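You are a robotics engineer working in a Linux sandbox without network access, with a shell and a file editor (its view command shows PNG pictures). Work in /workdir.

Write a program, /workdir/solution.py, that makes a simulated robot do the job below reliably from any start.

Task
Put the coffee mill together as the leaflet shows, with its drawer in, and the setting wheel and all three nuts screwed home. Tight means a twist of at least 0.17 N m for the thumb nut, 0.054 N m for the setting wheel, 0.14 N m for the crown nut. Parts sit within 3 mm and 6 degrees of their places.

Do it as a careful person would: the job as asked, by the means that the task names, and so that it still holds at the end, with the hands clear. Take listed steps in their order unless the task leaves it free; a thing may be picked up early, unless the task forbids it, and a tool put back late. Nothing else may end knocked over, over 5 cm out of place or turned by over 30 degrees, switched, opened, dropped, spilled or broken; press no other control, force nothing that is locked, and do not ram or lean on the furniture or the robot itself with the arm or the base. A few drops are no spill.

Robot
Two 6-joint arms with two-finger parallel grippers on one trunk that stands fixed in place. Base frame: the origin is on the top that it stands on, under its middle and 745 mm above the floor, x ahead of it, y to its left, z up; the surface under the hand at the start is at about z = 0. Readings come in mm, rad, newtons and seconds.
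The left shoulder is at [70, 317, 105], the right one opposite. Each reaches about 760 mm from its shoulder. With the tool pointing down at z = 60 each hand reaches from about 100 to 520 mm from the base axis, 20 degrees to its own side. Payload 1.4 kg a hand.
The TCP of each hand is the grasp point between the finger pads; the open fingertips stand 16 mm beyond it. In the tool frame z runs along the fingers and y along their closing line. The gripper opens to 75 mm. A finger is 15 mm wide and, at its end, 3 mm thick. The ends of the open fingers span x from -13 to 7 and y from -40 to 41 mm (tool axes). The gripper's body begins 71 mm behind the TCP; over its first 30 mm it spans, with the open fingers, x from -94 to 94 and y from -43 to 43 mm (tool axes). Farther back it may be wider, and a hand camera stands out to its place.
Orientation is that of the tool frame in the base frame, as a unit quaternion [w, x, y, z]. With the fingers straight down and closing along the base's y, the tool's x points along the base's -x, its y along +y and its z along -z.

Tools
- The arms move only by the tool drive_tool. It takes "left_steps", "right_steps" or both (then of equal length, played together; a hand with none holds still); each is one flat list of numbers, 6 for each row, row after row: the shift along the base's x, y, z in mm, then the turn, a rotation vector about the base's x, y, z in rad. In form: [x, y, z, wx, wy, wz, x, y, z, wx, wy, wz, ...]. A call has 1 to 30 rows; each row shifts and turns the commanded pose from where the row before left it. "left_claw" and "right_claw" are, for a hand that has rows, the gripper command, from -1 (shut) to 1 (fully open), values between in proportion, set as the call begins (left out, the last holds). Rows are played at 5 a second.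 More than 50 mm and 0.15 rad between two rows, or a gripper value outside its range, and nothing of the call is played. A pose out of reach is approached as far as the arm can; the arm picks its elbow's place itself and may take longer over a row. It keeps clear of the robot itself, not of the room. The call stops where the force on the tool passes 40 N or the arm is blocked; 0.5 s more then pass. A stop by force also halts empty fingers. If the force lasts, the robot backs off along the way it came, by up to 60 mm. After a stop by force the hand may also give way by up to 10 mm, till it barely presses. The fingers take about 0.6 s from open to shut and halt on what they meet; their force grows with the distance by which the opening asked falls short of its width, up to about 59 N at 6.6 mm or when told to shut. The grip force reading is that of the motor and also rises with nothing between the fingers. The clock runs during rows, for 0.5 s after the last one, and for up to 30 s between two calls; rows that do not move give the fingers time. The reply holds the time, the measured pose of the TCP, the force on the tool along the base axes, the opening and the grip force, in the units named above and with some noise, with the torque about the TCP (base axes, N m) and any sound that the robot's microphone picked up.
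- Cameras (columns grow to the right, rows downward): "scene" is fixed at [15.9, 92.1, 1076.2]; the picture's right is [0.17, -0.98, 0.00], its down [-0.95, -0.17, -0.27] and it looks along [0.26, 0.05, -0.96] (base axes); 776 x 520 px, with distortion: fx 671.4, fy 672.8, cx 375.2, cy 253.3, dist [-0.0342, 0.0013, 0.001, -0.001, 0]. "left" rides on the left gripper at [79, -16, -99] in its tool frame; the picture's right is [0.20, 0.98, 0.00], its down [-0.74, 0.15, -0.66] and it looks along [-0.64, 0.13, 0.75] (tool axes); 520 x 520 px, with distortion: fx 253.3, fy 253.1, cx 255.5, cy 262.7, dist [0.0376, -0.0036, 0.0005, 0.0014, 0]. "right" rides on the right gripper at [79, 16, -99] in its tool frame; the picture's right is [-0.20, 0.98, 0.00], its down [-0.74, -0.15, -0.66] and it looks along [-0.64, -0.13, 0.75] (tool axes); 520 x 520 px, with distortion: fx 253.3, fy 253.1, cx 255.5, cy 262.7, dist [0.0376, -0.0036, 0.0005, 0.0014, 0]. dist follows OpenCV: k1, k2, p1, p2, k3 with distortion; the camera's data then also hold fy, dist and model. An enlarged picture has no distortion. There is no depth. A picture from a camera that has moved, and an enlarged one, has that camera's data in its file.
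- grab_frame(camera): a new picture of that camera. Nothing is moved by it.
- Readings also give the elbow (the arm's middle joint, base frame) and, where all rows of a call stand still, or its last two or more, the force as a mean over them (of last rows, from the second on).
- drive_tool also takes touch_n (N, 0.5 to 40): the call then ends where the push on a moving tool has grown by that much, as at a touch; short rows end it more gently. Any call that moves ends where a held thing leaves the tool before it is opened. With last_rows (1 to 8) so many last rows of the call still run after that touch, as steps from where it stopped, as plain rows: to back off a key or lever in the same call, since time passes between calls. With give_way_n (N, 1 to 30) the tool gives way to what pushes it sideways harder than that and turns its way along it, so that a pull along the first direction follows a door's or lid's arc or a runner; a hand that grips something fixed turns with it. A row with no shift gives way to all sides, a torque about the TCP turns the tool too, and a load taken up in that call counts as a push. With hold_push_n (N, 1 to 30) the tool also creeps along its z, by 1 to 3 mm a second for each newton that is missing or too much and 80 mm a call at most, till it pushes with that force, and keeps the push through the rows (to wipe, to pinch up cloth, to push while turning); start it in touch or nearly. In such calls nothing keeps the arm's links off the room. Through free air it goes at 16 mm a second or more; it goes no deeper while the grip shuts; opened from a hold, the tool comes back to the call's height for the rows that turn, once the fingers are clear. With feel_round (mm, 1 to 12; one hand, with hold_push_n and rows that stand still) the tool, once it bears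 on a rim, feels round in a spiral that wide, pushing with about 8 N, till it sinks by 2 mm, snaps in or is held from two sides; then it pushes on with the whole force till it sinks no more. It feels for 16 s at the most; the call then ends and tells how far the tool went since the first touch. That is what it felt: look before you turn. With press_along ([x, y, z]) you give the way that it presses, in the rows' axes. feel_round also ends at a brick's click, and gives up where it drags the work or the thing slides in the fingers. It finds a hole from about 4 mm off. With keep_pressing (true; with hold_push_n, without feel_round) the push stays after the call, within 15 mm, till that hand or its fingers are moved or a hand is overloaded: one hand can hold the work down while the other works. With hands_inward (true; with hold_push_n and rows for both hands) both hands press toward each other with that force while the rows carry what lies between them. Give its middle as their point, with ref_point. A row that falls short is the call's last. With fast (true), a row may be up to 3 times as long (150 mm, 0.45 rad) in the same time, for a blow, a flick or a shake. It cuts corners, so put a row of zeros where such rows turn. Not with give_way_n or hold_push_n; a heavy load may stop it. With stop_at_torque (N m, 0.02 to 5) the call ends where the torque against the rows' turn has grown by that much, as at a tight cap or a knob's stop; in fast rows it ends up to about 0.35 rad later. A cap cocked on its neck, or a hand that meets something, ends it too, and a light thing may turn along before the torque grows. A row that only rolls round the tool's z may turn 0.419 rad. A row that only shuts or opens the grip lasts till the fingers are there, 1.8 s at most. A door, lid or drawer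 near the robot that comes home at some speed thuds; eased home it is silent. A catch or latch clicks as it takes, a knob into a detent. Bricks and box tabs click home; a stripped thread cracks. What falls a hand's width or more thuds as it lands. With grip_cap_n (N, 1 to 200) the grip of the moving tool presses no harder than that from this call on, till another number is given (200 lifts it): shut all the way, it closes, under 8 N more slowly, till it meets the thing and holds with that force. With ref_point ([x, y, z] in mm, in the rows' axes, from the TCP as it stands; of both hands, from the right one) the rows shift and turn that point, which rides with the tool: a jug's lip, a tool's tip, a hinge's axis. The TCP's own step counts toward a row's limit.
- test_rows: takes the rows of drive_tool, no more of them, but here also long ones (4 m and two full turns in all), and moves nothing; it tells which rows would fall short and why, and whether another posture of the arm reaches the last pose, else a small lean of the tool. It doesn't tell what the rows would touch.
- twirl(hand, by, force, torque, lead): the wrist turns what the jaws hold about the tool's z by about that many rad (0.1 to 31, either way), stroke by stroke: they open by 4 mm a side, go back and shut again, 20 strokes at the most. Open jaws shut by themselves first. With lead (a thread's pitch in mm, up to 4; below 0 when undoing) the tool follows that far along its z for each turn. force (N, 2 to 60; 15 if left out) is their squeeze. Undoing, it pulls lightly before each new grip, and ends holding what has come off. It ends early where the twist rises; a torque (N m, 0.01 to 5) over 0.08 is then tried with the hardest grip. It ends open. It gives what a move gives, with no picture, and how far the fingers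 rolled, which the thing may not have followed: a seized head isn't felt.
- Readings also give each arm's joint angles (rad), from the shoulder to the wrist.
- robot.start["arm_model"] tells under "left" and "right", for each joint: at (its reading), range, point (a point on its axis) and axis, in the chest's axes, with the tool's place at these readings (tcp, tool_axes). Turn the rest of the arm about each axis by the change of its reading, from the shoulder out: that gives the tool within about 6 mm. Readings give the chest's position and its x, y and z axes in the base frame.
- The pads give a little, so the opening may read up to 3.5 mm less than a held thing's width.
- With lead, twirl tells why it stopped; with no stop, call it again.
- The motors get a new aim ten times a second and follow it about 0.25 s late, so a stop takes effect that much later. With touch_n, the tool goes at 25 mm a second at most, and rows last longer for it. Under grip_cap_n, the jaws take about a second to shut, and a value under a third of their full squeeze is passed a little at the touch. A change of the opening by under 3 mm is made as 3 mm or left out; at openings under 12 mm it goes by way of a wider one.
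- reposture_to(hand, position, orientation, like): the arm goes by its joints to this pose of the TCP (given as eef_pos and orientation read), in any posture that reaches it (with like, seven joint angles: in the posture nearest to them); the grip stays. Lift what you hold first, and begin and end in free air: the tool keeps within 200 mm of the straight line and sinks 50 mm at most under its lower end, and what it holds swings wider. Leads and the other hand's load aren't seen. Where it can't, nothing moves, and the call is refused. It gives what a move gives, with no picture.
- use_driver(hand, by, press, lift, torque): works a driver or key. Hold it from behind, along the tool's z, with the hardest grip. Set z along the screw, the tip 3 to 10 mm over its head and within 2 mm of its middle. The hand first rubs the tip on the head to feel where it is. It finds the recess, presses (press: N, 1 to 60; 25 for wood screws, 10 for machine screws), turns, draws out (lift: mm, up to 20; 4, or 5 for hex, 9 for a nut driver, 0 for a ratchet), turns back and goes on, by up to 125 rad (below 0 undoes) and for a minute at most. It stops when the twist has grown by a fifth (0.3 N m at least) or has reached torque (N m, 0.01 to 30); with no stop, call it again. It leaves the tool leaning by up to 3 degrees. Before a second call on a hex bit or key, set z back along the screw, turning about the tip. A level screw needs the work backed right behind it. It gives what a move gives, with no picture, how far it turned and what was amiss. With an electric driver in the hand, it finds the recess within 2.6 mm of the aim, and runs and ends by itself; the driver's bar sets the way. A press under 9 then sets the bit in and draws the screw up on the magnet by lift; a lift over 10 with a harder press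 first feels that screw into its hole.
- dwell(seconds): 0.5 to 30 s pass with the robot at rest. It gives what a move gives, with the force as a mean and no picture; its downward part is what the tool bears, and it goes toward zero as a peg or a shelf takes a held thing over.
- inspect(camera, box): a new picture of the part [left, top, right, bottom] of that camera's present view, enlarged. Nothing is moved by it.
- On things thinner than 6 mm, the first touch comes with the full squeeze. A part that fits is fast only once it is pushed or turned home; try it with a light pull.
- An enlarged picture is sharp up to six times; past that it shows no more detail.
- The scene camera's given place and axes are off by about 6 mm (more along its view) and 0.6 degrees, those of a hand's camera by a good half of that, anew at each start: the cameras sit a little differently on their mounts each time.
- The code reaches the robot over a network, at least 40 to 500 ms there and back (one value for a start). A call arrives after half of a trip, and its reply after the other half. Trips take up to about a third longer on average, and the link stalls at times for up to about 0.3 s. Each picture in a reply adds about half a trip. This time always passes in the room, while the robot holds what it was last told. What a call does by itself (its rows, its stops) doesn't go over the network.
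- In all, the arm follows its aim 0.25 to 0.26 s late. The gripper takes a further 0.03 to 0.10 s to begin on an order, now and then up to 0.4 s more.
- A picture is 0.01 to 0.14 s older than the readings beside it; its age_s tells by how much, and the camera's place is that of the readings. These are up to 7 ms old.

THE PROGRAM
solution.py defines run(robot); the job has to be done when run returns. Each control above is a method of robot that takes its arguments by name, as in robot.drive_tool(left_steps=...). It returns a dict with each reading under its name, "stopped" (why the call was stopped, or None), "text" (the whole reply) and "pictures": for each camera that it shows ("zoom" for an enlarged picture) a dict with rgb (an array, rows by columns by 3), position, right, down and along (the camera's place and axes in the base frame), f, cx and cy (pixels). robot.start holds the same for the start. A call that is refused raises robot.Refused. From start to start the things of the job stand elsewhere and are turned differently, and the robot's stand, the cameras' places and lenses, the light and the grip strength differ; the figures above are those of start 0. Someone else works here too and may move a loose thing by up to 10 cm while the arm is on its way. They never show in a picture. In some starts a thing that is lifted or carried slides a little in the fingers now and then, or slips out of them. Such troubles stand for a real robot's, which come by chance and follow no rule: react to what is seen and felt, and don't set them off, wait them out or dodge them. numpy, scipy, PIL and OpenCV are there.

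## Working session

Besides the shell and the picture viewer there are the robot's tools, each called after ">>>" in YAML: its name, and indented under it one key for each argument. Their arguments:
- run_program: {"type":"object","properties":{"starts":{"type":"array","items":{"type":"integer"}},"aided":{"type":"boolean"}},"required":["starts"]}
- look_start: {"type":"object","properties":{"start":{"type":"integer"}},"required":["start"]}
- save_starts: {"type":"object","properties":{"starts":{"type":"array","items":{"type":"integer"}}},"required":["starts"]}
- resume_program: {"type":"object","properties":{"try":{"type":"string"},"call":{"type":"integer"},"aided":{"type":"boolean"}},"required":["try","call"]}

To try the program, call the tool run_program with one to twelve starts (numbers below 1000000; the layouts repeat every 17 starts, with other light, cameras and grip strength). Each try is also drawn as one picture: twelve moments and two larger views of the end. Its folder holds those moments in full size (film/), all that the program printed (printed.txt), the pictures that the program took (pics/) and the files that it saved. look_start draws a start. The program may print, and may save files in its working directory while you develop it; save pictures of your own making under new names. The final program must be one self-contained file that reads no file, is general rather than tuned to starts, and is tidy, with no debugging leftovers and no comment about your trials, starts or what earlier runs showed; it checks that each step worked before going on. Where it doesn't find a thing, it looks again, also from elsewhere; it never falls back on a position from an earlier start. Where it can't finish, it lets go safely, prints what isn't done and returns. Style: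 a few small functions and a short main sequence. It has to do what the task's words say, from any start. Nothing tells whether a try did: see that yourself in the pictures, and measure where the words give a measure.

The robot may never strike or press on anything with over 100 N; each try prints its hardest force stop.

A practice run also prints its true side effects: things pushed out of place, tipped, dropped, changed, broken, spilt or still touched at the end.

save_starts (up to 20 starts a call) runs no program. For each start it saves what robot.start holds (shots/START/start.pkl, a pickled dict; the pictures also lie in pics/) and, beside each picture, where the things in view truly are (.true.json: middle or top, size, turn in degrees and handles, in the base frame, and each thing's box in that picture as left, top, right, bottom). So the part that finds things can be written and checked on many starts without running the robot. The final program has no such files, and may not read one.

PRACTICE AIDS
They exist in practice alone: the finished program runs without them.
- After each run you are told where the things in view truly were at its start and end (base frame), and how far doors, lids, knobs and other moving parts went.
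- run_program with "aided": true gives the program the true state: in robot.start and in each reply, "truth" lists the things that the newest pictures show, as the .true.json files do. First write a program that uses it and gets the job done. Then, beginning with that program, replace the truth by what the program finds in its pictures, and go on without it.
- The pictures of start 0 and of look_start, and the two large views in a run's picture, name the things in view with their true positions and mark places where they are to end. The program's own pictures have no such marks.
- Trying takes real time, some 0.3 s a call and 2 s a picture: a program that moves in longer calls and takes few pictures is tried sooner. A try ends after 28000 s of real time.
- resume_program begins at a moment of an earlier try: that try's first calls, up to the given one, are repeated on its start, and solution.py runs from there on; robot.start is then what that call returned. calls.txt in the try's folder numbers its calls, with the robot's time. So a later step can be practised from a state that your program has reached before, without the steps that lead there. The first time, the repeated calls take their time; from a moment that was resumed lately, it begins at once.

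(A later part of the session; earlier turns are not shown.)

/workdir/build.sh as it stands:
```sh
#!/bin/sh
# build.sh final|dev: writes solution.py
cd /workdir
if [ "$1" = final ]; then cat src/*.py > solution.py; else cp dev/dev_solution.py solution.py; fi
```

>>> run_program:
  starts: [180,163,216,217]
  aided: true

```text
start 180: the program ran to its end; ended at 329 s after 167 calls; force stops 0; side effects: none; picture: runs/065_start180/film.png
truly, at the start (base frame, mm): mill box middle [219.0, 204.0, 69.0], turned -73.0 degrees; grounds drawer middle [189.0, 539.0, 29.0], turned -93.0 degrees; burr seat middle [188.0, 404.0, 21.0], turned -3.0 degrees; burr ring middle [324.0, 465.0, 18.0], turned -93.0 degrees; burr spindle middle [325.0, 389.0, 64.0], turned -93.0 degrees; bean hopper middle [335.0, -199.0, 24.0], turned -88.0 degrees; brass pillar middle [335.0, 566.0, 33.0], turned -93.0 degrees; brass pillar middle [332.0, 521.0, 33.0], turned -93.0 degrees; bearing bridge middle [302.0, -110.0, 19.0], turned 2.0 degrees; thrust washer middle [167.0, -114.0, 18.0], turned -88.0 degrees; mill crank middle [239.0, -49.0, 34.0], turned 2.0 degrees; thumb nut middle [154.0, -175.0, 14.0], turned -88.0 degrees; thumb nut middle [156.0, -230.0, 14.0], turned -88.0 degrees; setting wheel middle [219.0, -167.0, 13.0], turned -88.0 degrees; crown nut middle [221.0, -227.0, 17.0], turned -88.0 degrees; burr board middle [250.0, 473.0, 11.0], turned -93.0 degrees
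truly, at the end (base frame, mm): mill box middle [212.0, 111.0, 69.0], turned -90.0 degrees; grounds drawer middle [189.0, 539.0, 29.0], turned -93.0 degrees; burr seat middle [188.0, 404.0, 21.0], turned -3.0 degrees; burr ring middle [324.0, 465.0, 18.0], turned -93.0 degrees; burr spindle middle [325.0, 389.0, 64.0], turned -93.0 degrees; bean hopper middle [335.0, -199.0, 24.0], turned -88.0 degrees; brass pillar middle [335.0, 566.0, 33.0], turned -93.0 degrees; brass pillar middle [332.0, 521.0, 33.0], turned -93.0 degrees; bearing bridge middle [302.0, -110.0, 19.0], turned 2.0 degrees; thrust washer middle [167.0, -114.0, 18.0], turned -88.0 degrees; mill crank middle [239.0, -49.0, 34.0], turned 2.0 degrees; thumb nut middle [154.0, -175.0, 14.0], turned -88.0 degrees; thumb nut middle [320.0, 302.0, 6.0], turned -11.0 degrees; setting wheel middle [219.0, -167.0, 13.0], turned -88.0 degrees; crown nut middle [223.0, -227.0, 17.0], turned -88.0 degrees; burr board middle [250.0, 473.0, 11.0], turned -93.0 degrees

start 163: the program ran to its end; ended at 425 s after 231 calls; force stops 0; side effects: none; picture: runs/065_start163/film.png
truly, at the start (base frame, mm): mill box middle [219.0, 204.0, 69.0], turned -73.0 degrees; grounds drawer middle [189.0, 539.0, 29.0], turned -93.0 degrees; burr seat middle [188.0, 404.0, 21.0], turned -3.0 degrees; burr ring middle [324.0, 465.0, 18.0], turned -93.0 degrees; burr spindle middle [325.0, 389.0, 64.0], turned -93.0 degrees; bean hopper middle [335.0, -199.0, 24.0], turned -88.0 degrees; brass pillar middle [335.0, 566.0, 33.0], turned -93.0 degrees; brass pillar middle [332.0, 521.0, 33.0], turned -93.0 degrees; bearing bridge middle [302.0, -110.0, 19.0], turned 2.0 degrees; thrust washer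 middle [167.0, -114.0, 18.0], turned -88.0 degrees; mill crank middle [239.0, -49.0, 34.0], turned 2.0 degrees; thumb nut middle [154.0, -175.0, 14.0], turned -88.0 degrees; thumb nut middle [156.0, -230.0, 14.0], turned -88.0 degrees; setting wheel middle [219.0, -167.0, 13.0], turned -88.0 degrees; crown nut middle [221.0, -227.0, 17.0], turned -88.0 degrees; burr board middle [250.0, 473.0, 11.0], turned -93.0 degrees
truly, at the end (base frame, mm): mill box middle [225.0, 94.0, 69.0], turned -91.0 degrees; grounds drawer middle [189.0, 539.0, 29.0], turned -93.0 degrees; burr seat middle [188.0, 404.0, 21.0], turned -3.0 degrees; burr ring middle [324.0, 465.0, 18.0], turned -93.0 degrees; burr spindle middle [325.0, 389.0, 64.0], turned -93.0 degrees; bean hopper middle [335.0, -199.0, 24.0], turned -88.0 degrees; brass pillar middle [335.0, 566.0, 33.0], turned -93.0 degrees; brass pillar middle [332.0, 521.0, 33.0], turned -93.0 degrees; bearing bridge middle [302.0, -110.0, 19.0], turned 2.0 degrees; thrust washer middle [167.0, -114.0, 18.0], turned -88.0 degrees; mill crank middle [239.0, -49.0, 34.0], turned 2.0 degrees; thumb nut middle [154.0, -175.0, 14.0], turned -88.0 degrees; thumb nut middle [319.0, 301.0, 6.0], turned -12.0 degrees; setting wheel middle [219.0, -167.0, 13.0], turned -88.0 degrees; crown nut middle [223.0, -227.0, 17.0], turned -89.0 degrees; burr board middle [250.0, 473.0, 11.0], turned -93.0 degrees

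start 216: the program ran to its end; ended at 383 s after 180 calls; force stops 0; side effects: none; picture: runs/065_start216/film.png
truly, at the start (base frame, mm): mill box middle [333.0, 199.0, 69.0], turned -93.0 degrees; grounds drawer middle [260.0, 497.0, 29.0], turned -86.0 degrees; burr seat middle [276.0, 364.0, 21.0], turned 4.0 degrees; burr ring middle [404.0, 442.0, 18.0], turned -86.0 degrees; burr spindle middle [415.0, 366.0, 64.0], turned -86.0 degrees; bean hopper middle [432.0, -187.0, 24.0], turned -84.0 degrees; brass pillar middle [401.0, 544.0, 33.0], turned -86.0 degrees; brass pillar middle [405.0, 498.0, 33.0], turned -86.0 degrees; bearing bridge middle [392.0, -101.0, 19.0], turned 6.0 degrees; thrust washer middle [258.0, -115.0, 18.0], turned -84.0 degrees; mill crank middle [325.0, -44.0, 34.0], turned 6.0 degrees; thumb nut middle [249.0, -176.0, 14.0], turned -84.0 degrees; thumb nut middle [255.0, -230.0, 14.0], turned -84.0 degrees; setting wheel middle [314.0, -164.0, 13.0], turned -84.0 degrees; crown nut middle [320.0, -224.0, 17.0], turned -84.0 degrees; crank board middle [345.0, -131.0, 8.0], turned -84.0 degrees
truly, at the end (base frame, mm): mill box middle [235.0, 93.0, 69.0], turned -90.0 degrees; grounds drawer middle [260.0, 497.0, 29.0], turned -86.0 degrees; burr seat middle [276.0, 364.0, 21.0], turned 4.0 degrees; burr ring middle [404.0, 442.0, 18.0], turned -86.0 degrees; burr spindle middle [415.0, 366.0, 64.0], turned -86.0 degrees; bean hopper middle [432.0, -187.0, 24.0], turned -84.0 degrees; brass pillar middle [401.0, 544.0, 33.0], turned -86.0 degrees; brass pillar middle [405.0, 498.0, 33.0], turned -86.0 degrees; bearing bridge middle [392.0, -101.0, 19.0], turned 6.0 degrees; thrust washer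 middle [258.0, -115.0, 18.0], turned -84.0 degrees; mill crank middle [325.0, -44.0, 34.0], turned 6.0 degrees; thumb nut middle [249.0, -176.0, 14.0], turned -84.0 degrees; thumb nut middle [104.0, -86.0, 6.0], turned 10.0 degrees; setting wheel middle [314.0, -164.0, 13.0], turned -84.0 degrees; crown nut middle [144.0, -36.0, 9.0], turned 145.0 degrees; crank board middle [345.0, -131.0, 8.0], turned -84.0 degrees

start 217: the program ran to its end; ended at 246 s after 112 calls; force stops 0; side effects: none; picture: runs/065_start217/film.png
truly, at the start (base frame, mm): mill box middle [350.0, -71.0, 69.0], turned -81.0 degrees; grounds drawer middle [282.0, 305.0, 29.0], turned -97.0 degrees; burr seat middle [271.0, 171.0, 21.0], turned -7.0 degrees; burr ring middle [412.0, 222.0, 18.0], turned -97.0 degrees; burr spindle middle [407.0, 146.0, 64.0], turned -97.0 degrees; bean hopper middle [424.0, -389.0, 24.0], turned -85.0 degrees; brass pillar middle [430.0, 323.0, 33.0], turned -97.0 degrees; brass pillar middle [424.0, 277.0, 33.0], turned -97.0 degrees; bearing bridge middle [386.0, -302.0, 19.0], turned 5.0 degrees; thrust washer middle [252.0, -313.0, 18.0], turned -85.0 degrees; mill crank middle [320.0, -244.0, 34.0], turned 5.0 degrees; thumb nut middle [242.0, -374.0, 14.0], turned -85.0 degrees; setting wheel middle [306.0, -364.0, 13.0], turned -85.0 degrees; crown nut middle [311.0, -424.0, 17.0], turned -85.0 degrees; crank board middle [339.0, -331.0, 8.0], turned -85.0 degrees; burr board middle [338.0, 235.0, 11.0], turned -97.0 degrees
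truly, at the end (base frame, mm): mill box middle [221.0, -98.0, 69.0], turned 133.0 degrees; grounds drawer middle [282.0, 305.0, 29.0], turned -97.0 degrees; burr seat middle [271.0, 171.0, 21.0], turned -7.0 degrees; burr ring middle [412.0, 222.0, 18.0], turned -97.0 degrees; burr spindle middle [407.0, 146.0, 64.0], turned -97.0 degrees; bean hopper middle [424.0, -389.0, 24.0], turned -85.0 degrees; brass pillar middle [430.0, 323.0, 33.0], turned -97.0 degrees; brass pillar middle [424.0, 277.0, 33.0], turned -97.0 degrees; bearing bridge middle [386.0, -302.0, 19.0], turned 5.0 degrees; thrust washer middle [252.0, -313.0, 18.0], turned -85.0 degrees; mill crank middle [320.0, -244.0, 34.0], turned 5.0 degrees; thumb nut middle [242.0, -374.0, 14.0], turned -85.0 degrees; thumb nut middle [246.0, -429.0, 14.0], turned -85.0 degrees; setting wheel middle [306.0, -364.0, 13.0], turned -85.0 degrees; crown nut middle [311.0, -424.0, 17.0], turned -85.0 degrees; crank board middle [339.0, -331.0, 8.0], turned -85.0 degrees
```

```bash
cd /workdir && for s in 180 163 216 217; do echo "--- $s"; sed -n '/saved cal/,$p' runs/065_start$s/out.txt | grep -v MOVED | cut -c1-200; done
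```

```text
--- 180
[100 t=193] saved cal call 100
[116 t=262]   box left (215.0,105.0,0.0 yaw -90.0 tilt 0.0) (216.3,107.0,1.4 yaw -90.1 tilt 0.0)
[116 t=262] == crown nut 554
[127 t=276]   took left 20.8 r 553 spin 15 hold [ 1.  0.  0. -0.  1. -0.]
[133 t=283]   put (220.8,-231.2,11.4 yaw 92.3 tilt 0.0)
[133 t=283] == second thumb nut 542
[145 t=300]   took left 22.1 r 537 spin 38 hold [-1.  1.  1. -0.  0.  0.]
[151 t=311]   put (315.0,300.0,0.0 yaw 180.0 tilt 0.0)
[159 t=320]   took left 23.6 r 251 spin 0 hold [-1.  0.  0.  0.  0. -0.]
[167 t=329]   put (316.6,300.0,1.8 yaw -180.0 tilt 0.0)
--- 163
[162 t=319] saved cal call 162
[178 t=352]   box left (230.0,90.0,0.0 yaw -90.0 tilt 0.0) (229.1,89.7,-3.4 yaw -90.1 tilt 0.0)
[178 t=352] == crown nut 553
[188 t=366]   took left 20.7 r 550 spin 15 hold [ 1.  0.  1. -0.  0. -0.]
[195 t=375]   put (222.2,-229.4,7.3 yaw 92.3 tilt 0.0)
[195 t=375] == first thumb nut 540
[207 t=392]   took left 22.3 r 531 spin 38 hold [-1.  0. -3. -0. -0. -0.]
[213 t=404]   put (315.0,300.0,0.0 yaw 180.0 tilt 0.0)
[221 t=412]   took left 23.5 r 252 spin 0 hold [ 0.  0. -0. -1. -0. -1.]
[231 t=425]   put (316.4,299.8,-2.2 yaw -180.0 tilt 0.0)
--- 216
[93 t=181] saved cal call 93
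[109 t=255]   box left (230.0,90.0,0.0 yaw -90.0 tilt 0.0) (233.8,93.0,1.2 yaw -89.9 tilt 0.0)
[109 t=255] == crown nut 579
[117 t=268]   took right 20.9 r 253 spin 11 hold [ 0. -0. -2. -0.  0.  1.]
[124 t=284]   put (135.0,-60.0,0.0 yaw 120.0 tilt 0.0)
[135 t=306]   took left 20.1 r 361 spin 12 hold [ 2. -1. -3.  0. -0. -0.]
[146 t=320]   put (137.5,-59.4,1.5 yaw 120.0 tilt 0.0)
[146 t=320] == second thumb nut 560
[154 t=333]   took right 22.4 r 191 spin 45 hold [ 1. -0. -1. -0.  0.  0.]
[162 t=352]   put (135.0,-60.0,0.0 yaw 60.0 tilt 0.0)
[178 t=381] TROUBLE the fingers missed the second thumb nut ['fetch', 'take', 'grasp']
--- 217
[95 t=215] saved cal call 95
[112 t=246] Traceback (most recent call last):
  File "solution.py", line 11, in run
    w.draw_near()
    ~~~~~~~~~~~^^
  File "/workdir/src/l_workshop.py", line 15, in draw_near
    self.move_box(cost, lambda stand: norm(stand[:2, 3]) > 235)
    ~~~~~~~~~~~~~^^^^^^^^^^^^^^^^^^^^^^^^^^^^^^^^^^^^^^^^^^^^^^
  File "/workdir/src/i_handling.py", line 162, in move_box
    self.slide_box(*way)
    ~~~~~~~~~~~~~~^^^^^^
  File "/workdir/dev/harness.py", line 71, in g
    r=f(self,*a,**k); after(self,r,*a,**k); return r
  File "/workdir/src/i_handling.py", line 180, in slide_box
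    self.sight(arm, self.box)
    ~~~~~~~~~~^^^^^^^^^^^^^^^
  File "/workdir/src/h_lookout.py", line 191, in sight
    raise Trouble(f"the {thing.name} isn't where it was")
lib.Trouble: the box isn't where it was
```

```bash
cd /workdir && ls runs | tail -8 && cat runs/065_start216/out.txt | tail -120
```

```text
062_start214
062_start216
063_start214
064_start214
065_start163
065_start180
065_start216
065_start217
[3 t=12]   leaflet 3 [[[768.0, 384.0], [518.0, 390.0], [508.0, -34.0], [758.0, -40.0]]]
[7 t=16]   found box [6] (334.9,198.9,2.0 yaw -92.8 tilt 0.0) [-7, 0, 2] 0
[38 t=94]   found first board [37] (337.6,-130.9,2.0 yaw 95.7 tilt 0.0) ?
[39 t=94]   found second board [37] (323.1,441.4,2.0 yaw 94.1 tilt 0.0) ?
[74 t=181]   found drawer [72, 73] (214.2,496.9,8.2 yaw -85.9 tilt 0.0) [-8, 3, -1] 0
[75 t=181]   found burr seat [72, 73] (268.4,365.6,17.6 yaw 4.0 tilt 0.0) [-8, 2, 1] 0
[76 t=181]   found burr ring [72, 73] (396.6,443.3,9.3 yaw 94.2 tilt 0.0) [-7, 1, 1] 0
[80 t=181]   found spindle [72, 73] (407.6,367.8,23.2 yaw 94.2 tilt 0.0) [-7, 2, 1] 0
[81 t=181]   found hopper [72, 73] (421.8,-185.2,9.6 yaw 96.0 tilt 0.0) [-10, 2, 2] 0
[82 t=181]   found first pillar [72, 73] (399.1,500.8,7.8 yaw 94.2 tilt 0.0) [-6, 3, 0] 0
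[83 t=181]   found second pillar [72, 73] (395.6,546.9,7.9 yaw 94.2 tilt 0.0) [-5, 3, 0] 0
[84 t=181]   found bridge [72, 73] (383.4,-98.1,16.3 yaw 6.0 tilt 0.0) [-9, 3, 0] 0
[85 t=181]   found first thumb nut [72, 73] (239.6,-174.0,9.5 yaw 96.0 tilt 0.0) [-9, 2, 1] 0
[86 t=181]   found second thumb nut [72, 73] (245.6,-228.7,8.7 yaw 96.0 tilt 0.0) [-9, 1, 1] 0
[87 t=181]   found thrust washer [72, 73] (248.1,-112.8,17.9 yaw 96.0 tilt 0.0) [-10, 2, 2] 0
[88 t=181]   found setting wheel [72, 73] (303.7,-162.1,9.6 yaw 96.0 tilt 0.0) [-10, 2, 2] 0
[89 t=181]   found crank [72, 73] (295.7,-43.4,16.5 yaw 5.6 tilt 0.0) [-9, 3, 1] -0
[93 t=181]   found crown nut [72, 73] (310.3,-221.7,9.2 yaw 96.0 tilt 0.0) [-10, 2, 1] 0
[93 t=181] cal [ 2  1  3  4  2  5  2  2  3  7  2  4  2  2  1  2 23  4 10  2  2  3  1  3  2] cpu 55
[93 t=181] saved cal call 93
[102 t=249]    MOVED mill box [333. 200.  69.] [240.  98.  69.] -91.0 0
[109 t=255]   box left (230.0,90.0,0.0 yaw -90.0 tilt 0.0) (233.8,93.0,1.2 yaw -89.9 tilt 0.0)
[109 t=255] == crown nut 579
[116 t=268]    MOVED crown nut [ 320. -222.   17.] [ 316. -224.   41.] -84.0 2
[117 t=268]   took right 20.9 r 253 spin 11 hold [ 0. -0. -2. -0.  0.  1.]
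[119 t=278]    MOVED crown nut [ 317. -224.   41.] [147. -60.  35.] -59.0 1
[121 t=280]    MOVED crown nut [147. -60.  35.] [145. -60.  21.] -59.0 0
[122 t=281]    MOVED crown nut [145. -60.  21.] [147. -58.   9.] -59.0 0
[124 t=284]   put (135.0,-60.0,0.0 yaw 120.0 tilt 0.0)
[134 t=306]    MOVED crown nut [147. -59.   9.] [146. -55.  28.] -59.0 2
[135 t=306]   took left 20.1 r 361 spin 12 hold [ 2. -1. -3.  0. -0. -0.]
[136 t=308]    MOVED crown nut [146. -55.  29.] [146. -65.  43.] -60.0 2
[138 t=310]    MOVED crown nut [146. -65.  43.] [146. -57.  22.] -60.0 0
[143 t=317]    MOVED crown nut [147. -58.  23.] [147. -58.  11.] -60.0 0
[146 t=320]   put (137.5,-59.4,1.5 yaw 120.0 tilt 0.0)
[146 t=320] == second thumb nut 560
[153 t=333]    MOVED thumb nut [ 256. -231.   14.] [ 252. -233.   37.] -88.0 1
[154 t=333]   took right 22.4 r 191 spin 45 hold [ 1. -0. -1. -0.  0.  0.]
[157 t=346]    MOVED thumb nut [ 249. -176.   14.] [149. -58.  35.] -124.0 0
[158 t=346]    MOVED thumb nut [ 253. -233.   37.] [ 249. -176.   14.] -84.0 0
[159 t=348]    MOVED thumb nut [149. -58.  35.] [145. -60.  23.] -123.0 0
[162 t=352]   put (135.0,-60.0,0.0 yaw 60.0 tilt 0.0)
[175 t=378]    MOVED crown nut [148. -58.   9.] [144. -36.   9.] 145.0 0
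[175 t=378]    MOVED thumb nut [145. -60.  23.] [104. -86.   6.] 10.0 180
[178 t=381] TROUBLE the fingers missed the second thumb nut ['fetch', 'take', 'grasp']
```

```bash
cd /workdir && cat dev/dev_solution.py && cat dev/harness.py | head -120 && wc -l src/*.py
```

```text
import os; os.environ['OPENBLAS_NUM_THREADS']='1'
import sys; sys.path.insert(0,'/workdir/dev')
from harness import *
cv2.setNumThreads(1)
def run(robot):
    instrument()
    try:
        if 'arm_model' in robot.start and robot.start['time']<5:
            w=Workshop(start(robot)); w.survey()
        else: w=restore(robot,'062_start214','cal')
        w.draw_near()
        near=w.nearest(w.box.pose)
        for part in sorted(w.parts[5:7]+w.parts[8:10]+w.parts[13:],key=lambda p:-near.distance(p.pose))[:2]:
            try:
                say('==',part.name,round(near.distance(part.pose)))
                w.fetch(part); w.set_down(part.origin); part.pose=None
            except Trouble as t:
                say('TROUBLE',t,[f.name for f in traceback.extract_tb(t.__traceback__)[1:] if f.name!='g']); w.free_hands()
                if w.holder: w.set_down(part.origin)
    except Exception: say(traceback.format_exc())
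from lib import *
import lib,time,traceback
from spy import Spy
S={}
def say(*a): S['spy'].say(*a)
def note(*a):
    with open('fits.txt','a') as f: print(f"[{S['spy'].n}]",*a,file=f)
def caller(k=2):
    f=sys._getframe(k)
    while f.f_code.co_name[0]=='<' or f.f_code.co_name in('best_of','sought','g'): f=f.f_back
    return f.f_code.co_name
_fit=lib.fit
def logged_fit(views,guesses,others=(),*a,**k):
    v0=[v.pose for v in views]
    r=_fit(views,guesses,others,*a,**k)
    who=caller(); t=''
    for g in guesses:
        kind=[n for n,m in MESHES.items() if m is g.mesh]
        t+=f" {kind[0] if kind else '-'} {g.support:.2f}/{g.seen} "+(show(g.pose) if len(guesses)==1 else '')+str(g6(gap(g.first,g.pose)).round(1))
    note('  fit',who,[v.n for v in views],t,*([g6(gap(p,v.pose))[3:].round(1) for p,v in zip(v0,views)] if len(views)>1 else []))
    for v in views:
        if r.support>=getattr(v,'best',0)-.1*(len(views)>1):
            v.best=r.support
            cv2.imwrite(f'my/{v.n:04d}_fit.jpg',draw(v,[g.mesh.moved(g.pose) for g in guesses],others,None,col=(0,255,255) if r.support>.5 else (0,0,255),spacing=8))
    return r
lib.fit=logged_fit; fit=logged_fit
_look=Camera.enlarge
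def look(self,*a,**k):
    v=_look(self,*a,**k); v.n=S['spy'].n; pickle.dump(v.pose,open(f'my/{v.n:04d}.pose','wb')); return v
Camera.enlarge=look
NAMES={'box':'mill box','drawer':'grounds drawer','seat':'burr seat','ring':'burr ring','spindle':'burr spindle','hopper':'bean hopper','pillar':'brass pillar','bridge':'bearing bridge','nut':'thumb nut','washer':'thrust washer','wheel':'setting wheel','crank':'mill crank','crown':'crown nut','board':'-'}
def true_pose(t,kind):
    p=MESHES[kind].points; c=(p.min(0)+p.max(0))/2
    if kind=='spindle': c[2]-=5
    T=at(*t['centre'],t['yaw'])@at(*-c)
    if kind=='box': T[2,3]=0
    return T
def known(kind): return [t for t in S['spy'].seen.values() if t['name']==NAMES[kind]]
def truth_of(kind):
    return [(t['centre'],t['yaw'],t.get('tilt'),t['foot_top_z']) for t in S['spy'].truth or [] if t['name']==NAMES[kind]]
def error(p):
    c=[true_pose(t,p.kind) for t in S['spy'].truth or [] if t['name']==NAMES[p.kind]]
    if not c or p.pose is None: return '?'
    t=min((t for t in S['spy'].truth if t['name']==NAMES[p.kind]),key=lambda t:norm(t['centre']-p.pose[:3,3]))
    if tilt_of(p.pose)>20 or t.get('tilt',0)>20:
        d=apply(p.pose,p.mesh.middle()-[0,0,5*(p.kind=='spindle')])-t['centre']; e=tilt_of(p.pose)-t.get('tilt',0)
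        return f"{d.round()} true tilt {t.get('tilt')}"+(' WRONG' if norm(d)>18 or (abs(e)>25 and not (p.kind in('pillar','wheel','washer','bridge') and abs(abs(e)-180)<25)) else '')
    T=min(c,key=lambda T:norm(gap(T,p.pose)[:3])); d=gap(T,p.pose)[:3].round().astype(int).tolist()
    y=wrap(yaw_of(p.pose)-yaw_of(T),p.symmetry) if p.symmetry>ROUND else 0
    return f"{d} {y:.0f}"+(' WRONG' if norm(np.array(d))>18 or abs(y)>10 else '')
def start(robot):
    S['spy']=Spy(robot); return S['spy']
def save(w,tag,loud=True):
    r,w.link.robot=w.link.robot,None
    pickle.dump((w,S['spy'].n+S.get('base',0)),open(f'state_{tag}.pkl','wb')); w.link.robot=r; (say if loud else note)('saved',tag,'call',S['spy'].n+S.get('base',0))
def load_state(run,tag): return pickle.load(open(glob.glob(f'/workdir/runs/{run}*')[0]+f'/state_{tag}.pkl','rb'))
def restore(robot,run,tag):
    spy=start(robot); w,S['base']=load_state(run,tag); w.link.robot=spy
    if 'left_eef_pos' in robot.start: w.link.readings=robot.start
    else: spy.last=w.link.readings
    for p,q in zip(w.parts+[w.box]+w.boards,parts_in_order()+[Part('box','box')]+[Part('board','board')]*2): p.__dict__.update({k:v for k,v in q.__dict__.items() if k not in('pose','place','mate','origin')})
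    return w
def rel_truth(kind):
    T=S['spy'].truth or []; b=[t for t in T if t['name']=='mill box']
    if not b: return None
    B=true_pose(b[0],'box')
    return [(apply(inv(B),true_pose(t,kind)[:3,3]).round(1).tolist(),round(wrap(t['yaw']-b[0]['yaw']),1),t.get('tilt'),t['foot_top_z']) for t in T if t['name']==NAMES[kind]]
def wrapm(name,after,cls=None):
    cls=cls or Workshop; f=getattr(cls,name)
    def g(self,*a,**k):
        r=f(self,*a,**k); after(self,r,*a,**k); return r
    setattr(cls,name,g)
def trouble(name):
    f=getattr(Workshop,name)
    def g(w,*a):
        p=a[0] if a else None
        if name=='attach': say('==',p.name,f'cpu {time.process_time():.0f}'); S['spy'].current=NAMES[p.kind]
        try: r=f(w,*a)
        except Trouble as t:
            say('TROUBLE',t,[f.name for f in traceback.extract_tb(t.__traceback__)[1:] if f.name!='g'],truth_of(p.kind) if p else ''); raise
        if name=='attach': save(w,p.name.replace(' ','_'),False)
        return r
    setattr(Workshop,name,g)
def surveyed(w,r):
    say('cal',S['cal'].misses.round().astype(int),f'cpu {time.process_time():.0f}')
    for a,c in w.cameras.items(): note(a.side,np.degrees(a.offsets),g6(gap(at(*a.foot),a.base)),g6(gap(np.eye(4),c.mount)))
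    save(w,'cal')
def instrument():
    wrapm('__init__',lambda c,r,*a: S.update(cal=c),Calibration)
    wrapm('survey',surveyed)
    wrapm('find_leaflet',lambda w,r,v: say('  leaflet',v.n,[m.points[4:8,:2].round().tolist() for m in r]))
    wrapm('identify',lambda w,r,p,views,*a: say('  found' if r else '  NOT found',p.name,[v.n for c,v in views],*([show(p.pose),error(p)] if r else [])))
    wrapm('slide_box',lambda w,r,stand,arm,hold: say('  box',arm.side,show(stand),show(w.box.pose)))
    wrapm('take',lambda w,r,arm,p,hold,*a,**k: say('  took',arm.side,arm.opening(),'r',round(arm.distance(arm.pose())),'spin',round(arm.spin(arm.pose())),'hold',g6(gap(hold,w.hold)).round(0)))
    wrapm('tighten',lambda w,r,arm,p: say('  tighten',r,round(p.place[2,3],1),[t[1] for t in rel_truth(p.kind) or []],[t[1] for t in rel_truth('spindle') or []]))
    wrapm('turn_crank',lambda w,r,arm,p,*a: say('  crank',round(yaw_of(w.crank.place),1),rel_truth('crank')))
    wrapm('hold_crank',lambda w,r,arm,p: say('  knob',arm.opening()))
    wrapm('drawer_gap',lambda w,r,arm: say('  drawer out',round(r,1),rel_truth('drawer')))
    wrapm('rub',lambda w,r,s,k,*a: say('  rub',f'{k}@{s[2,3]:.0f}'))
    wrapm('withdraw',lambda w,r,arm,*a: note('  withdraw',arm.side,*a))
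    wrapm('peck',lambda w,r,s,l: say('  peck',round(s[2,3],1)))
    wrapm('compare',lambda w,r,*a: note('    seen',f"({r[0,3]:.2f},{r[1,3]:.2f},{r[2,3]:.1f}) yaw {yaw_of(r):.1f} tilt {tilt_of(r):.1f}",*([w.load.mate.place[:3,3]] if w.load.mate else []),[t[:3] for t in rel_truth(w.load.kind) or []]))
    wrapm('examine',lambda w,r,arm,p: (say if caller(2) in('attach','is_on_mill') else note)('  sits',r,g6(gap(p.home,p.place)).round(1),[t[:3] for t in rel_truth(p.kind) or []]))
    for name in ('attach','recover','survey'): trouble(name)
def force_drops(chances,seed,tilt=30):
    rng=np.random.default_rng(seed); done=set(); move=Workshop.move
    def g(w,arm,pose,*a,**k):
        if arm is w.holder and w.load.name not in done:
            done.add(w.load.name)
            if rng.random()<chances.get(w.load.kind,0):
                way=w.route(arm,pose)
                if w.clearance(arm,way)<ROOM: w.withdraw(w.other(arm))
                arm.follow(way[:max(1,int(rng.uniform(.1,.55)*(len(way)-3)))])
                with suppress(Trouble): arm.glide(at(z=15)@arm.pose()@pitch(-rng.uniform(0,tilt)))
                arm.grip(w.grip.open); arm.grip(0); say('  DROPPED',w.load.name,arm.pose()[:3,3].round())
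                w.load.pose=arm.pose()@inv(w.hold) if False else w.load.pose
                raise Trouble('dropped')
        return move(w,arm,pose,*a,**k)
    Workshop.move=g
_inst=instrument
   175 src/a_geometry.py
    96 src/b_models.py
   254 src/c_vision.py
   292 src/d_arm.py
    59 src/e_calibration.py
   145 src/f_parts.py
    99 src/g_bench.py
   201 src/h_lookout.py
   180 src/i_handling.py
   312 src/j_fitting.py
   149 src/k_screwing.py
   173 src/l_workshop.py
    16 src/m_main.py
  2151 total
```

```bash
cd /workdir && ./build.sh final && python -c "import solution" && awk 'length>130 {print FILENAME": "FNR": "length}' src/*.py; sed -n 135,182p runs/065_start216/calls.txt | cut -c1-220; diff -r /tmp/src_061 src
```

```text
135 306.4 s inspect
136 308.4 s drive_tool
137 308.6 s inspect
138 310.2 s drive_tool
139 311.5 s drive_tool
140 312.8 s drive_tool
141 314.1 s drive_tool
142 315.6 s drive_tool
143 317.0 s drive_tool
144 317.9 s drive_tool
145 319.0 s drive_tool
146 320.4 s drive_tool
147 326.5 s drive_tool
148 326.7 s inspect
149 328.4 s drive_tool
150 328.6 s inspect
151 330.7 s drive_tool
152 331.8 s drive_tool
153 332.9 s drive_tool
154 333.1 s inspect
155 340.3 s drive_tool
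156 341.4 s drive_tool
157 346.0 s drive_tool
158 346.2 s inspect
159 347.7 s drive_tool
160 349.3 s drive_tool
161 350.4 s drive_tool
162 351.7 s drive_tool
163 358.8 s drive_tool
164 365.9 s drive_tool
165 367.2 s drive_tool
166 367.4 s inspect
167 369.3 s drive_tool
168 369.5 s inspect
169 371.6 s drive_tool
170 372.5 s drive_tool
171 373.5 s drive_tool
172 374.4 s drive_tool
173 375.3 s drive_tool
174 376.5 s drive_tool
175 377.6 s drive_tool
176 378.5 s drive_tool
177 379.6 s drive_tool
178 380.7 s drive_tool
179 381.9 s drive_tool
180 383.0 s drive_tool
diff -r /tmp/src_061/b_models.py src/b_models.py
50c50
<            "wheel": [pitch(90)], "crank": [roll(90), roll(-90)], "crown": [pitch(90), pitch(160)]}
---
>            "wheel": [pitch(90)], "crank": [roll(90), roll(-90)], "crown": [pitch(90), pitch(160), pitch(180)]}
diff -r /tmp/src_061/d_arm.py src/d_arm.py
118c118,119
<         """Whether the arm can come down onto a pose from so far above it, clear of the trunk and not behind it."""
---
>         """Whether the arm can come down onto a pose from so far above it: clear of the trunk, not behind it, and by
>         its own readings clear of the other arm's foot."""
121,122c122,125
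<         x, y, _ = self.skeleton(self.solve(pose)).T
<         return np.hypot(x, y).min() > 80 and not any((x < 0) & (abs(y) < 200))
---
>         joints = self.solve(pose)
>         balls, other_foot = self.skeleton(joints)[:, :2], self.foot * [1, -1] + gap(self.as_read(joints), pose)[:2]
>         is_behind = any((balls[:, 0] < 0) & (abs(balls[:, 1]) < 200))
>         return norm(balls).min() > 80 and not is_behind and norm(balls - other_foot).min() > 122
diff -r /tmp/src_061/g_bench.py src/g_bench.py
73c73
<             self.withdraw(other, PARKED if aside < min(parked - 5, ROOM) else ASIDE)
---
>             self.withdraw(other, PARKED if aside < min(parked - 5, ROOM) or other.distance(pose) < 150 else ASIDE)
diff -r /tmp/src_061/h_lookout.py src/h_lookout.py
147c147,148
<         if self.identify(part, views, part.rests) and 130 < (arm := self.nearest(part.pose)).distance(part.pose) < 590:
---
>         if self.identify(part, views, part.rests) and (arms := [arm for arm in self.arms if 130 < arm.distance(part.pose) < 590]):
>             arm = min(arms, key=lambda arm: arm.distance(part.pose))
diff -r /tmp/src_061/i_handling.py src/i_handling.py
121c121
<         for hold in self.holds(arm, grip, part.pose, relief, (5, 35, -5, -15, -25)):
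---
>         for hold in self.holds(arm, grip, part.pose, relief, (5, 35, -5, -15, -25, 45)):
diff -r /tmp/src_061/l_workshop.py src/l_workshop.py
34c34
<         laid so that it can be."""
---
>         laid so that it can be, or else moved into the open as it lies."""
41c41,49
<         aims = [(part.rests[part.kind == "spindle"], is_ready)] + [(rest, can_be_raised) for rest in part.rests[1:2]]
---
>         def can_be_turned(spot):
>             return any(abs(lean_of(spot @ hold)) > 42 for hold in self.holds(near, part.grip_at(spot), spot, relief))
> 
>         def cost(spot):
>             return (max(abs(near.distance(spot) - 250), abs(arm.distance(spot) - 250))
>                     + 2 * max(180 - norm(gap(spot, self.box.pose)[:2]), 0) + 2 * max(145 - norm(spot[:2, 3]), 0))
> 
>         aims = [(part.rests[part.kind == "spindle"], is_ready), *[(rest, can_be_raised) for rest in part.rests[1:2]],
>                 (part.rest_at(part.pose), can_be_turned)]
43,44c51
<             if self.put_aside(arm, part, part.grip_at(part.pose), rest,
<                               lambda spot: max(abs(near.distance(spot) - 250), abs(arm.distance(spot) - 250)), suits):
---
>             if self.put_aside(arm, part, part.grip_at(part.pose), rest, cost, suits):
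```

```bash
cd /workdir && cat src/i_handling.py src/g_bench.py
```

```text
# ---------------------------------------------------------------- taking things up and putting them down

class Handling(Lookout):
    def holds(self, arm, grip, pose, relief, more_leans=()):
        """The ways in which an arm can take a part that lies at a pose, the best first."""
        outline = hand_points(max(grip.open, grip.shut))
        for lean in (*grip.leans, *more_leans):
            holds = [grip.hold(heading, lean) for heading in grip.headings]
            for hold in sorted(holds, key=lambda hold: arm.spin(pose @ hold)):
                if relief.depth(apply(pose @ hold, outline)) < 6 and arm.gets_down_to(pose @ hold, 45):
                    yield hold

    def approach(self, arm, thing, hold, opening, above=45):
        """Brings a hand down to a pose in the frame of a thing, looking at the thing on the way."""
        self.move(arm, arm.over(thing.pose @ hold, above), opening=opening)
        self.sight(arm, thing)
        arm.aim(arm.over(thing.pose @ hold, above - 10), tolerance=2)
        self.sight(arm, thing, 5)
        waypoints = arm.path(*[arm.over(thing.pose @ hold, z) for z in np.linspace(above - 12, 0, 4)])
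        arm.follow(arm.backed_off(waypoints[0]) + waypoints[1:], stride=25)
        arm.land(thing.pose @ hold)

    def grasp(self, arm, part, hold, grip, above=45):
        """Grips a part; hold is the tool's pose in the part's frame. Fingers that miss it try deeper, or less deep
        where they have met something wider."""
        self.approach(arm, part, hold, grip.open, above)
        if not grip.fits(opening := arm.grip(grip.shut)):
            arm.grip(grip.open)
            arm.glide(at(z=3 if opening > abs(grip.width) else -3) @ arm.pose())
            if not grip.fits(arm.grip(grip.shut)):
                arm.grip(grip.open)
                raise Trouble(f"the fingers missed the {part.name}")
        carried = inv(arm.pose()) @ part.pose @ at(yaw=grip.wall[2])
        self.holder, self.load, self.grip = arm, part, grip
        self.hold = inv(at(0, -(carried @ hold @ FINGERTIPS)[1, 3]) @ carried)

    def back_out(self):
        """Draws the held part off the mill, the way it went on, if it is there."""
        arm, part = self.holder, self.load
        place = inv(self.box.pose) @ arm.pose() @ inv(self.hold)
        way = unit(gap(part.home, part.over(part.home))[:3])
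        out = gap(place, part.over(part.home))[:3]
        if norm(np.cross(out, way)) < 25 and out @ way > -10:
            arm.shift(*self.box.pose[:3, :3] @ way * (out @ way + 12), stride=10)

    def take(self, arm, part, hold, grip):
        self.grasp(arm, part, hold, grip)
        part.origin = part.pose
        self.back_out()
        arm.shift(z=30)
        self.check_hold()

    def release(self, arm, grip):
        arm.grip(grip.loose)
        self.holder = None

    def set_down(self, spot):
        """Sets the held part down on a spot."""
        arm = self.holder
        self.move(arm, at(z=22) @ spot @ self.hold)
        with suppress(Trouble):
            self.check_hold()
        self.check_grip()
        arm.aim(at(z=15) @ spot @ self.hold)
        arm.glide(spot @ self.hold, stride=6)
        arm.land(at(z=1) @ spot @ self.hold, force=7)
        self.load.pose = spot
        self.release(arm, self.grip)
        arm.rise(50)

    def check_grip(self):
        if not self.grip.fits(self.holder.opening()):
            raise Trouble(f"the {self.load.name} has slipped")

    def held(self, pose=None):
        """A guess of where the held part is."""
        self.check_grip()
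        tool = self.holder.pose()
        return Guess(self.load.mesh, tool @ inv(self.hold) if pose is None else pose, [1.5, 0.7, 1.5, 1, 3, 2], tool[:3, :3])

    def seen_in_hand(self, pose):
        """Fits the held part near a pose, from which it may have slid a little or swung."""
        mesh, tool, others = self.load.mesh, self.holder.pose(), self.others(self.load)
        view = self.cameras[self.holder].look(apply(pose, mesh.points), 12)
        pivot = tool @ at(z=10)
        for swings in ([0], range(-30, 31, 5)):
            swung = [pivot @ pitch(swing) @ inv(pivot) @ pose for swing in swings]
            starts = [pose] + [slide(view, mesh, start, 10, others, tool @ roll(90)) for start in swung]
            guess = best_of(fit([view], [self.held(start)], others, (14, 7, 4, 3)) for start in starts)
            if guess.support > 0.65:
                break
        return guess

    def check_hold(self):
        """Looks how the held part lies between the fingers. The long spindle may have slid far."""
        part, pose = self.load, self.held().pose
        guess = self.seen_in_hand(pose)
        for slid in (24, 12, -14) if part.kind == "spindle" else ():
            if guess.support < 0.65:
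                guess = best_of([guess, self.seen_in_hand(pose @ at(z=-slid))])
        if guess.support < 0.45:
            raise Trouble(f"the {part.name} isn't seen between the fingers")
        self.hold, part.pose = inv(guess.pose) @ self.holder.pose(), guess.pose

    def free_spots(self, part, rest, cost):
        """The stands on the bare table, beside and between the boards, where a part can lie in a way; the cheapest first."""
        x, y = np.mean([board.pose[:2, 3] for board in self.boards], 0)
        wide, outline = self.relief(24, part), apply(rest, part.mesh.points)

        def is_free(points):
            return points[:, 0].max() < x + 150 and abs(points[:, 1] - y).max() < 550 and not wide.under(points).any()

        spots = starmap(at, product(range(120, 400, 15), range(-600, 720, 15), [0], range(0, 360, 30)))
        return sorted((spot for spot in spots if is_free(apply(spot, outline))), key=cost)[:3000]

    def put_aside(self, arm, part, grip, rest, cost, suits):
        """Lays a part in a way on a cheap, free spot that suits. Returns whether there is one for this arm."""
        relief, outline, spots = self.relief(6, part), hand_points(grip.open), None
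        for hold in self.holds(arm, grip, part.pose, relief, (5, 35, -5, -15, -25, 45)):
            way = min(part.turned(rest), key=lambda way: round((way @ hold)[2, 2], 3))
            lift = max(-apply(way @ hold, outline)[:, 2].min(), 0)
            if lift > 9 or not LEANS[0] < lean_of(way @ hold) < LEANS[1]:
                continue
            spots = spots or self.free_spots(part, rest, cost)
            for spot in spots:
                tool = at(z=lift) @ spot @ way @ hold
                if (arm.spin(tool) < 100 and relief.depth(apply(tool, outline)) < 1 and arm.gets_down_to(tool, 30)
                        and suits(spot @ way)):
                    self.take(arm, part, hold, grip)
                    self.set_down(at(z=lift) @ spot @ way)
                    part.pose = spot @ way
                    return True
        return False

    def box_holds(self, stand, relief):
        """The arms and holds with which the box can be slid to a stand."""
        poses = [nudge(self.box.pose, gap(self.box.pose, stand) * share) for share in np.linspace(1, 0, 7)]
        foot = np.mgrid[-72:73:12, -87:70:12, 0:1].reshape(3, -1).T
        if any(relief.under(apply(pose, foot)).any() for pose in poses[:-2]):
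            return
        for lean in self.box.grip.leans:
            for arm in sorted(self.arms, key=lambda arm: arm.distance(stand)):
                for heading in self.box.grip.headings:
                    hold = self.box.grip.hold(heading, lean)
                    if arm.reaches(*[pose @ hold for pose in poses[::2]]):
                        yield arm, hold

    def move_box(self, cost, suits):
        """Brings the box to a cheap stand that suits, in up to three slides."""
        stands = [at(x, y, 0, yaw) for x in range(170, 340, 15) for y in range(-180, 181, 15) for yaw in range(0, 360, 10)]
        costs, relief = np.array([cost(stand) for stand in stands]), self.relief(12, self.box)
        for _ in range(3):
            now = cost(self.box.pose) if suits(self.box.pose) else np.inf
            ways = np.array([norm(stand[:2, 3] - self.box.pose[:2, 3]) + abs(wrap(yaw_of(stand) - yaw_of(self.box.pose)))
                             for stand in stands])
            better = (stands[k] for k in np.argsort(costs + 0.15 * ways) if costs[k] < now - 40)
            way = next(((stand, *way) for stand in better if suits(stand) for way in self.box_holds(stand, relief)), None)
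            if way is None:
                break
            self.slide_box(*way)

    def slide_box(self, stand, arm, hold):
        """Slides the box with the fingers spread in its hole."""
        self.withdraw(self.other(arm))
        self.grasp(arm, self.box, hold, self.box.grip, 95)
        self.holder = None
        step, hold = gap(self.box.pose, stand) * [1, 1, 0, 0, 0, 1], inv(self.box.pose) @ at(z=-6) @ arm.pose()
        arm.follow(arm.path(*[nudge(self.box.pose, step * k / 8) @ hold for k in range(1, 9)]), stride=15)
        goal = arm.forward(arm.aimed)[0]
        for _ in range(3):
            miss = gap(arm.pose(), goal) * [1, 1, 0, 1, 1, 1]
            arm.follow(arm.path(nudge(arm.forward(arm.aimed)[0], 0.7 * miss)), stride=15, onward=True)
        arm.follow([arm.joints()], onward=True)
        moved = arm.pose() @ inv(hold)
        self.box.pose = at(*moved[:2, 3], 0, yaw_of(moved))
        arm.grip(10)
        arm.rise(100)
        self.sight(arm, self.box)


# ---------------------------------------------------------------- moving among the things

class Bench:
    """The robot and what it knows of the things on the table. `holder` is the arm that holds a part, the `load`,
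    by a `grip`; `hold` is its tool's pose in that part's frame."""

    def __init__(self, robot):
        self.link = Link(robot)
        self.arms = [Arm(self.link, side) for side in ("left", "right")]
        self.cameras = {arm: Camera(self.link, arm.side, arm) for arm in self.arms}
        self.scene = Camera(self.link, "scene")
        self.box, self.parts = Part("box", "box"), parts_in_order()
        self.drawer, self.crank = self.parts[0], self.parts[-2]
        self.boards = [Part("first board", "board"), Part("second board", "board")]
        self.fixtures = [TRUNK]
        self.holder = self.load = self.grip = self.hold = None
        self.skew = np.eye(4)

    def mill(self, *but):
        return sum((part.mesh.moved(part.place) for part in self.parts if part.place is not None and part not in but),
                   self.box.mesh)

    def mesh_of(self, thing):
        return self.mill() if thing is self.box else thing.mesh

    def hands(self):
        return [mesh for arm in self.arms for mesh in arm.meshes()]

    def things(self, *but):
        """The meshes of the mill and the loose parts where they stand, but for some."""
        return [(self.mill(*but) if thing is self.box else thing.mesh).moved(thing.pose)
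                for thing in [*self.parts, self.box] if thing.pose is not None and thing not in but]

    def others(self, *but):
        return self.hands() + self.things(*but)

    def relief(self, margin, *but):
        """The things in the way. Where parts are yet to be found, all counts as tall as the tallest part."""
        if any(board.pose is None for board in self.boards):
            ground = [block(*TABLE[0], *TABLE[1], 0, 120)]
        else:
            tall = 107 * (sum(part.pose is None and part.place is None for part in self.parts) > 1)
            ground = [board.mesh.moved(at(z=tall) @ board.pose) for board in self.boards]
        return Relief([*self.fixtures, *self.things(*but), *ground], margin)

    def other(self, arm):
        return self.arms[arm is self.arms[0]]

    def nearest(self, pose):
        return min(self.arms, key=lambda arm: arm.distance(pose))

    def nearest_free(self, pose):
        return self.other(self.holder) if self.holder else self.nearest(pose)

    def clearance(self, arm, waypoints, other_joints=None):
        """How far the middle of an arm keeps from that of the other one, and from the trunk."""
        body = self.other(arm).skeleton(self.other(arm).joints() if other_joints is None else other_joints)
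        balls = np.vstack([arm.skeleton(joints) for joints in waypoints])
        return min(norm(balls[:, None] - body).min(), norm(balls[:, :2]).min() + 35)

    def route(self, arm, pose, way=DOWN):
        if arm is self.holder:
            return arm.route(pose, self.relief(21, self.load), apply(inv(self.hold), self.load.mesh.points), way)
        return arm.route(pose, self.relief(21, *[self.load] * bool(self.holder)))

    def move(self, arm, pose, way=DOWN, opening=None):
        """Takes a hand to a pose; an empty one also to an opening. The other hand makes room."""
        waypoints, other = self.route(arm, pose, way), self.other(arm)
        if self.clearance(arm, waypoints) < ROOM:
            aside, parked = (self.clearance(arm, waypoints, other.solve(other.stand(swing))) for swing in (ASIDE, PARKED))
            self.withdraw(other, PARKED if aside < min(parked - 5, ROOM) or other.distance(pose) < 150 else ASIDE)
            waypoints = self.route(arm, pose, way)
        arm.travel(waypoints, opening=None if arm is self.holder else opening)

    def withdraw(self, arm, bearing=ASIDE):
        """Takes a hand to its own side, after the other one if that is in its way."""
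        def room(each):
            return self.clearance(each, self.route(each, each.stand(bearing)))

        other = self.other(arm)
        for each in (other, arm) if (own := room(arm)) < TIGHT and room(other) > own + 5 else (arm,):
            each.travel(self.route(each, each.stand(bearing)), opening=None if each is self.holder else FULL_OPENING)

    def park(self):
        for arm in self.arms:
            self.withdraw(arm, PARKED)

    def overlook(self, arm, spot, spin=0, lean=15, height=200, opening=FULL_OPENING):
        """Takes a hand to where its camera looks down on a spot, or as near to that as it can. Returns the camera."""
        bearing, ahead = arm.bearing(spot), height * np.tan(np.radians(0.7 * lean + 10))
        wished = at(*spot[:2, 3], height, bearing + spin) @ pointing(-ahead, 0, 0, 0, lean)
        easy = at(*arm.foot, 0, np.clip(bearing, -75, 75)) @ pointing(250, 0, 170, spin, 25)
        stands = (nudge(wished, gap(wished, easy) * share) for share in np.linspace(0, 1, 21))
        stand = next((stand for stand in stands if arm.distance(stand) < 450 and arm.reaches(stand)), easy)
        lift = self.relief(20).depth(apply(stand, hand_points(opening))) + 15
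        self.move(arm, arm.over(stand, max(lift, 0)), opening=opening)
        return self.cameras[arm]
```

```bash
cd /workdir && cp solution.py /tmp/final_066.py && rm -rf /tmp/src_066 && cp -r src /tmp/src_066 && grep -n "truth\|harness\|open(" solution.py | head; wc -l solution.py
```

```text
2151 solution.py
```

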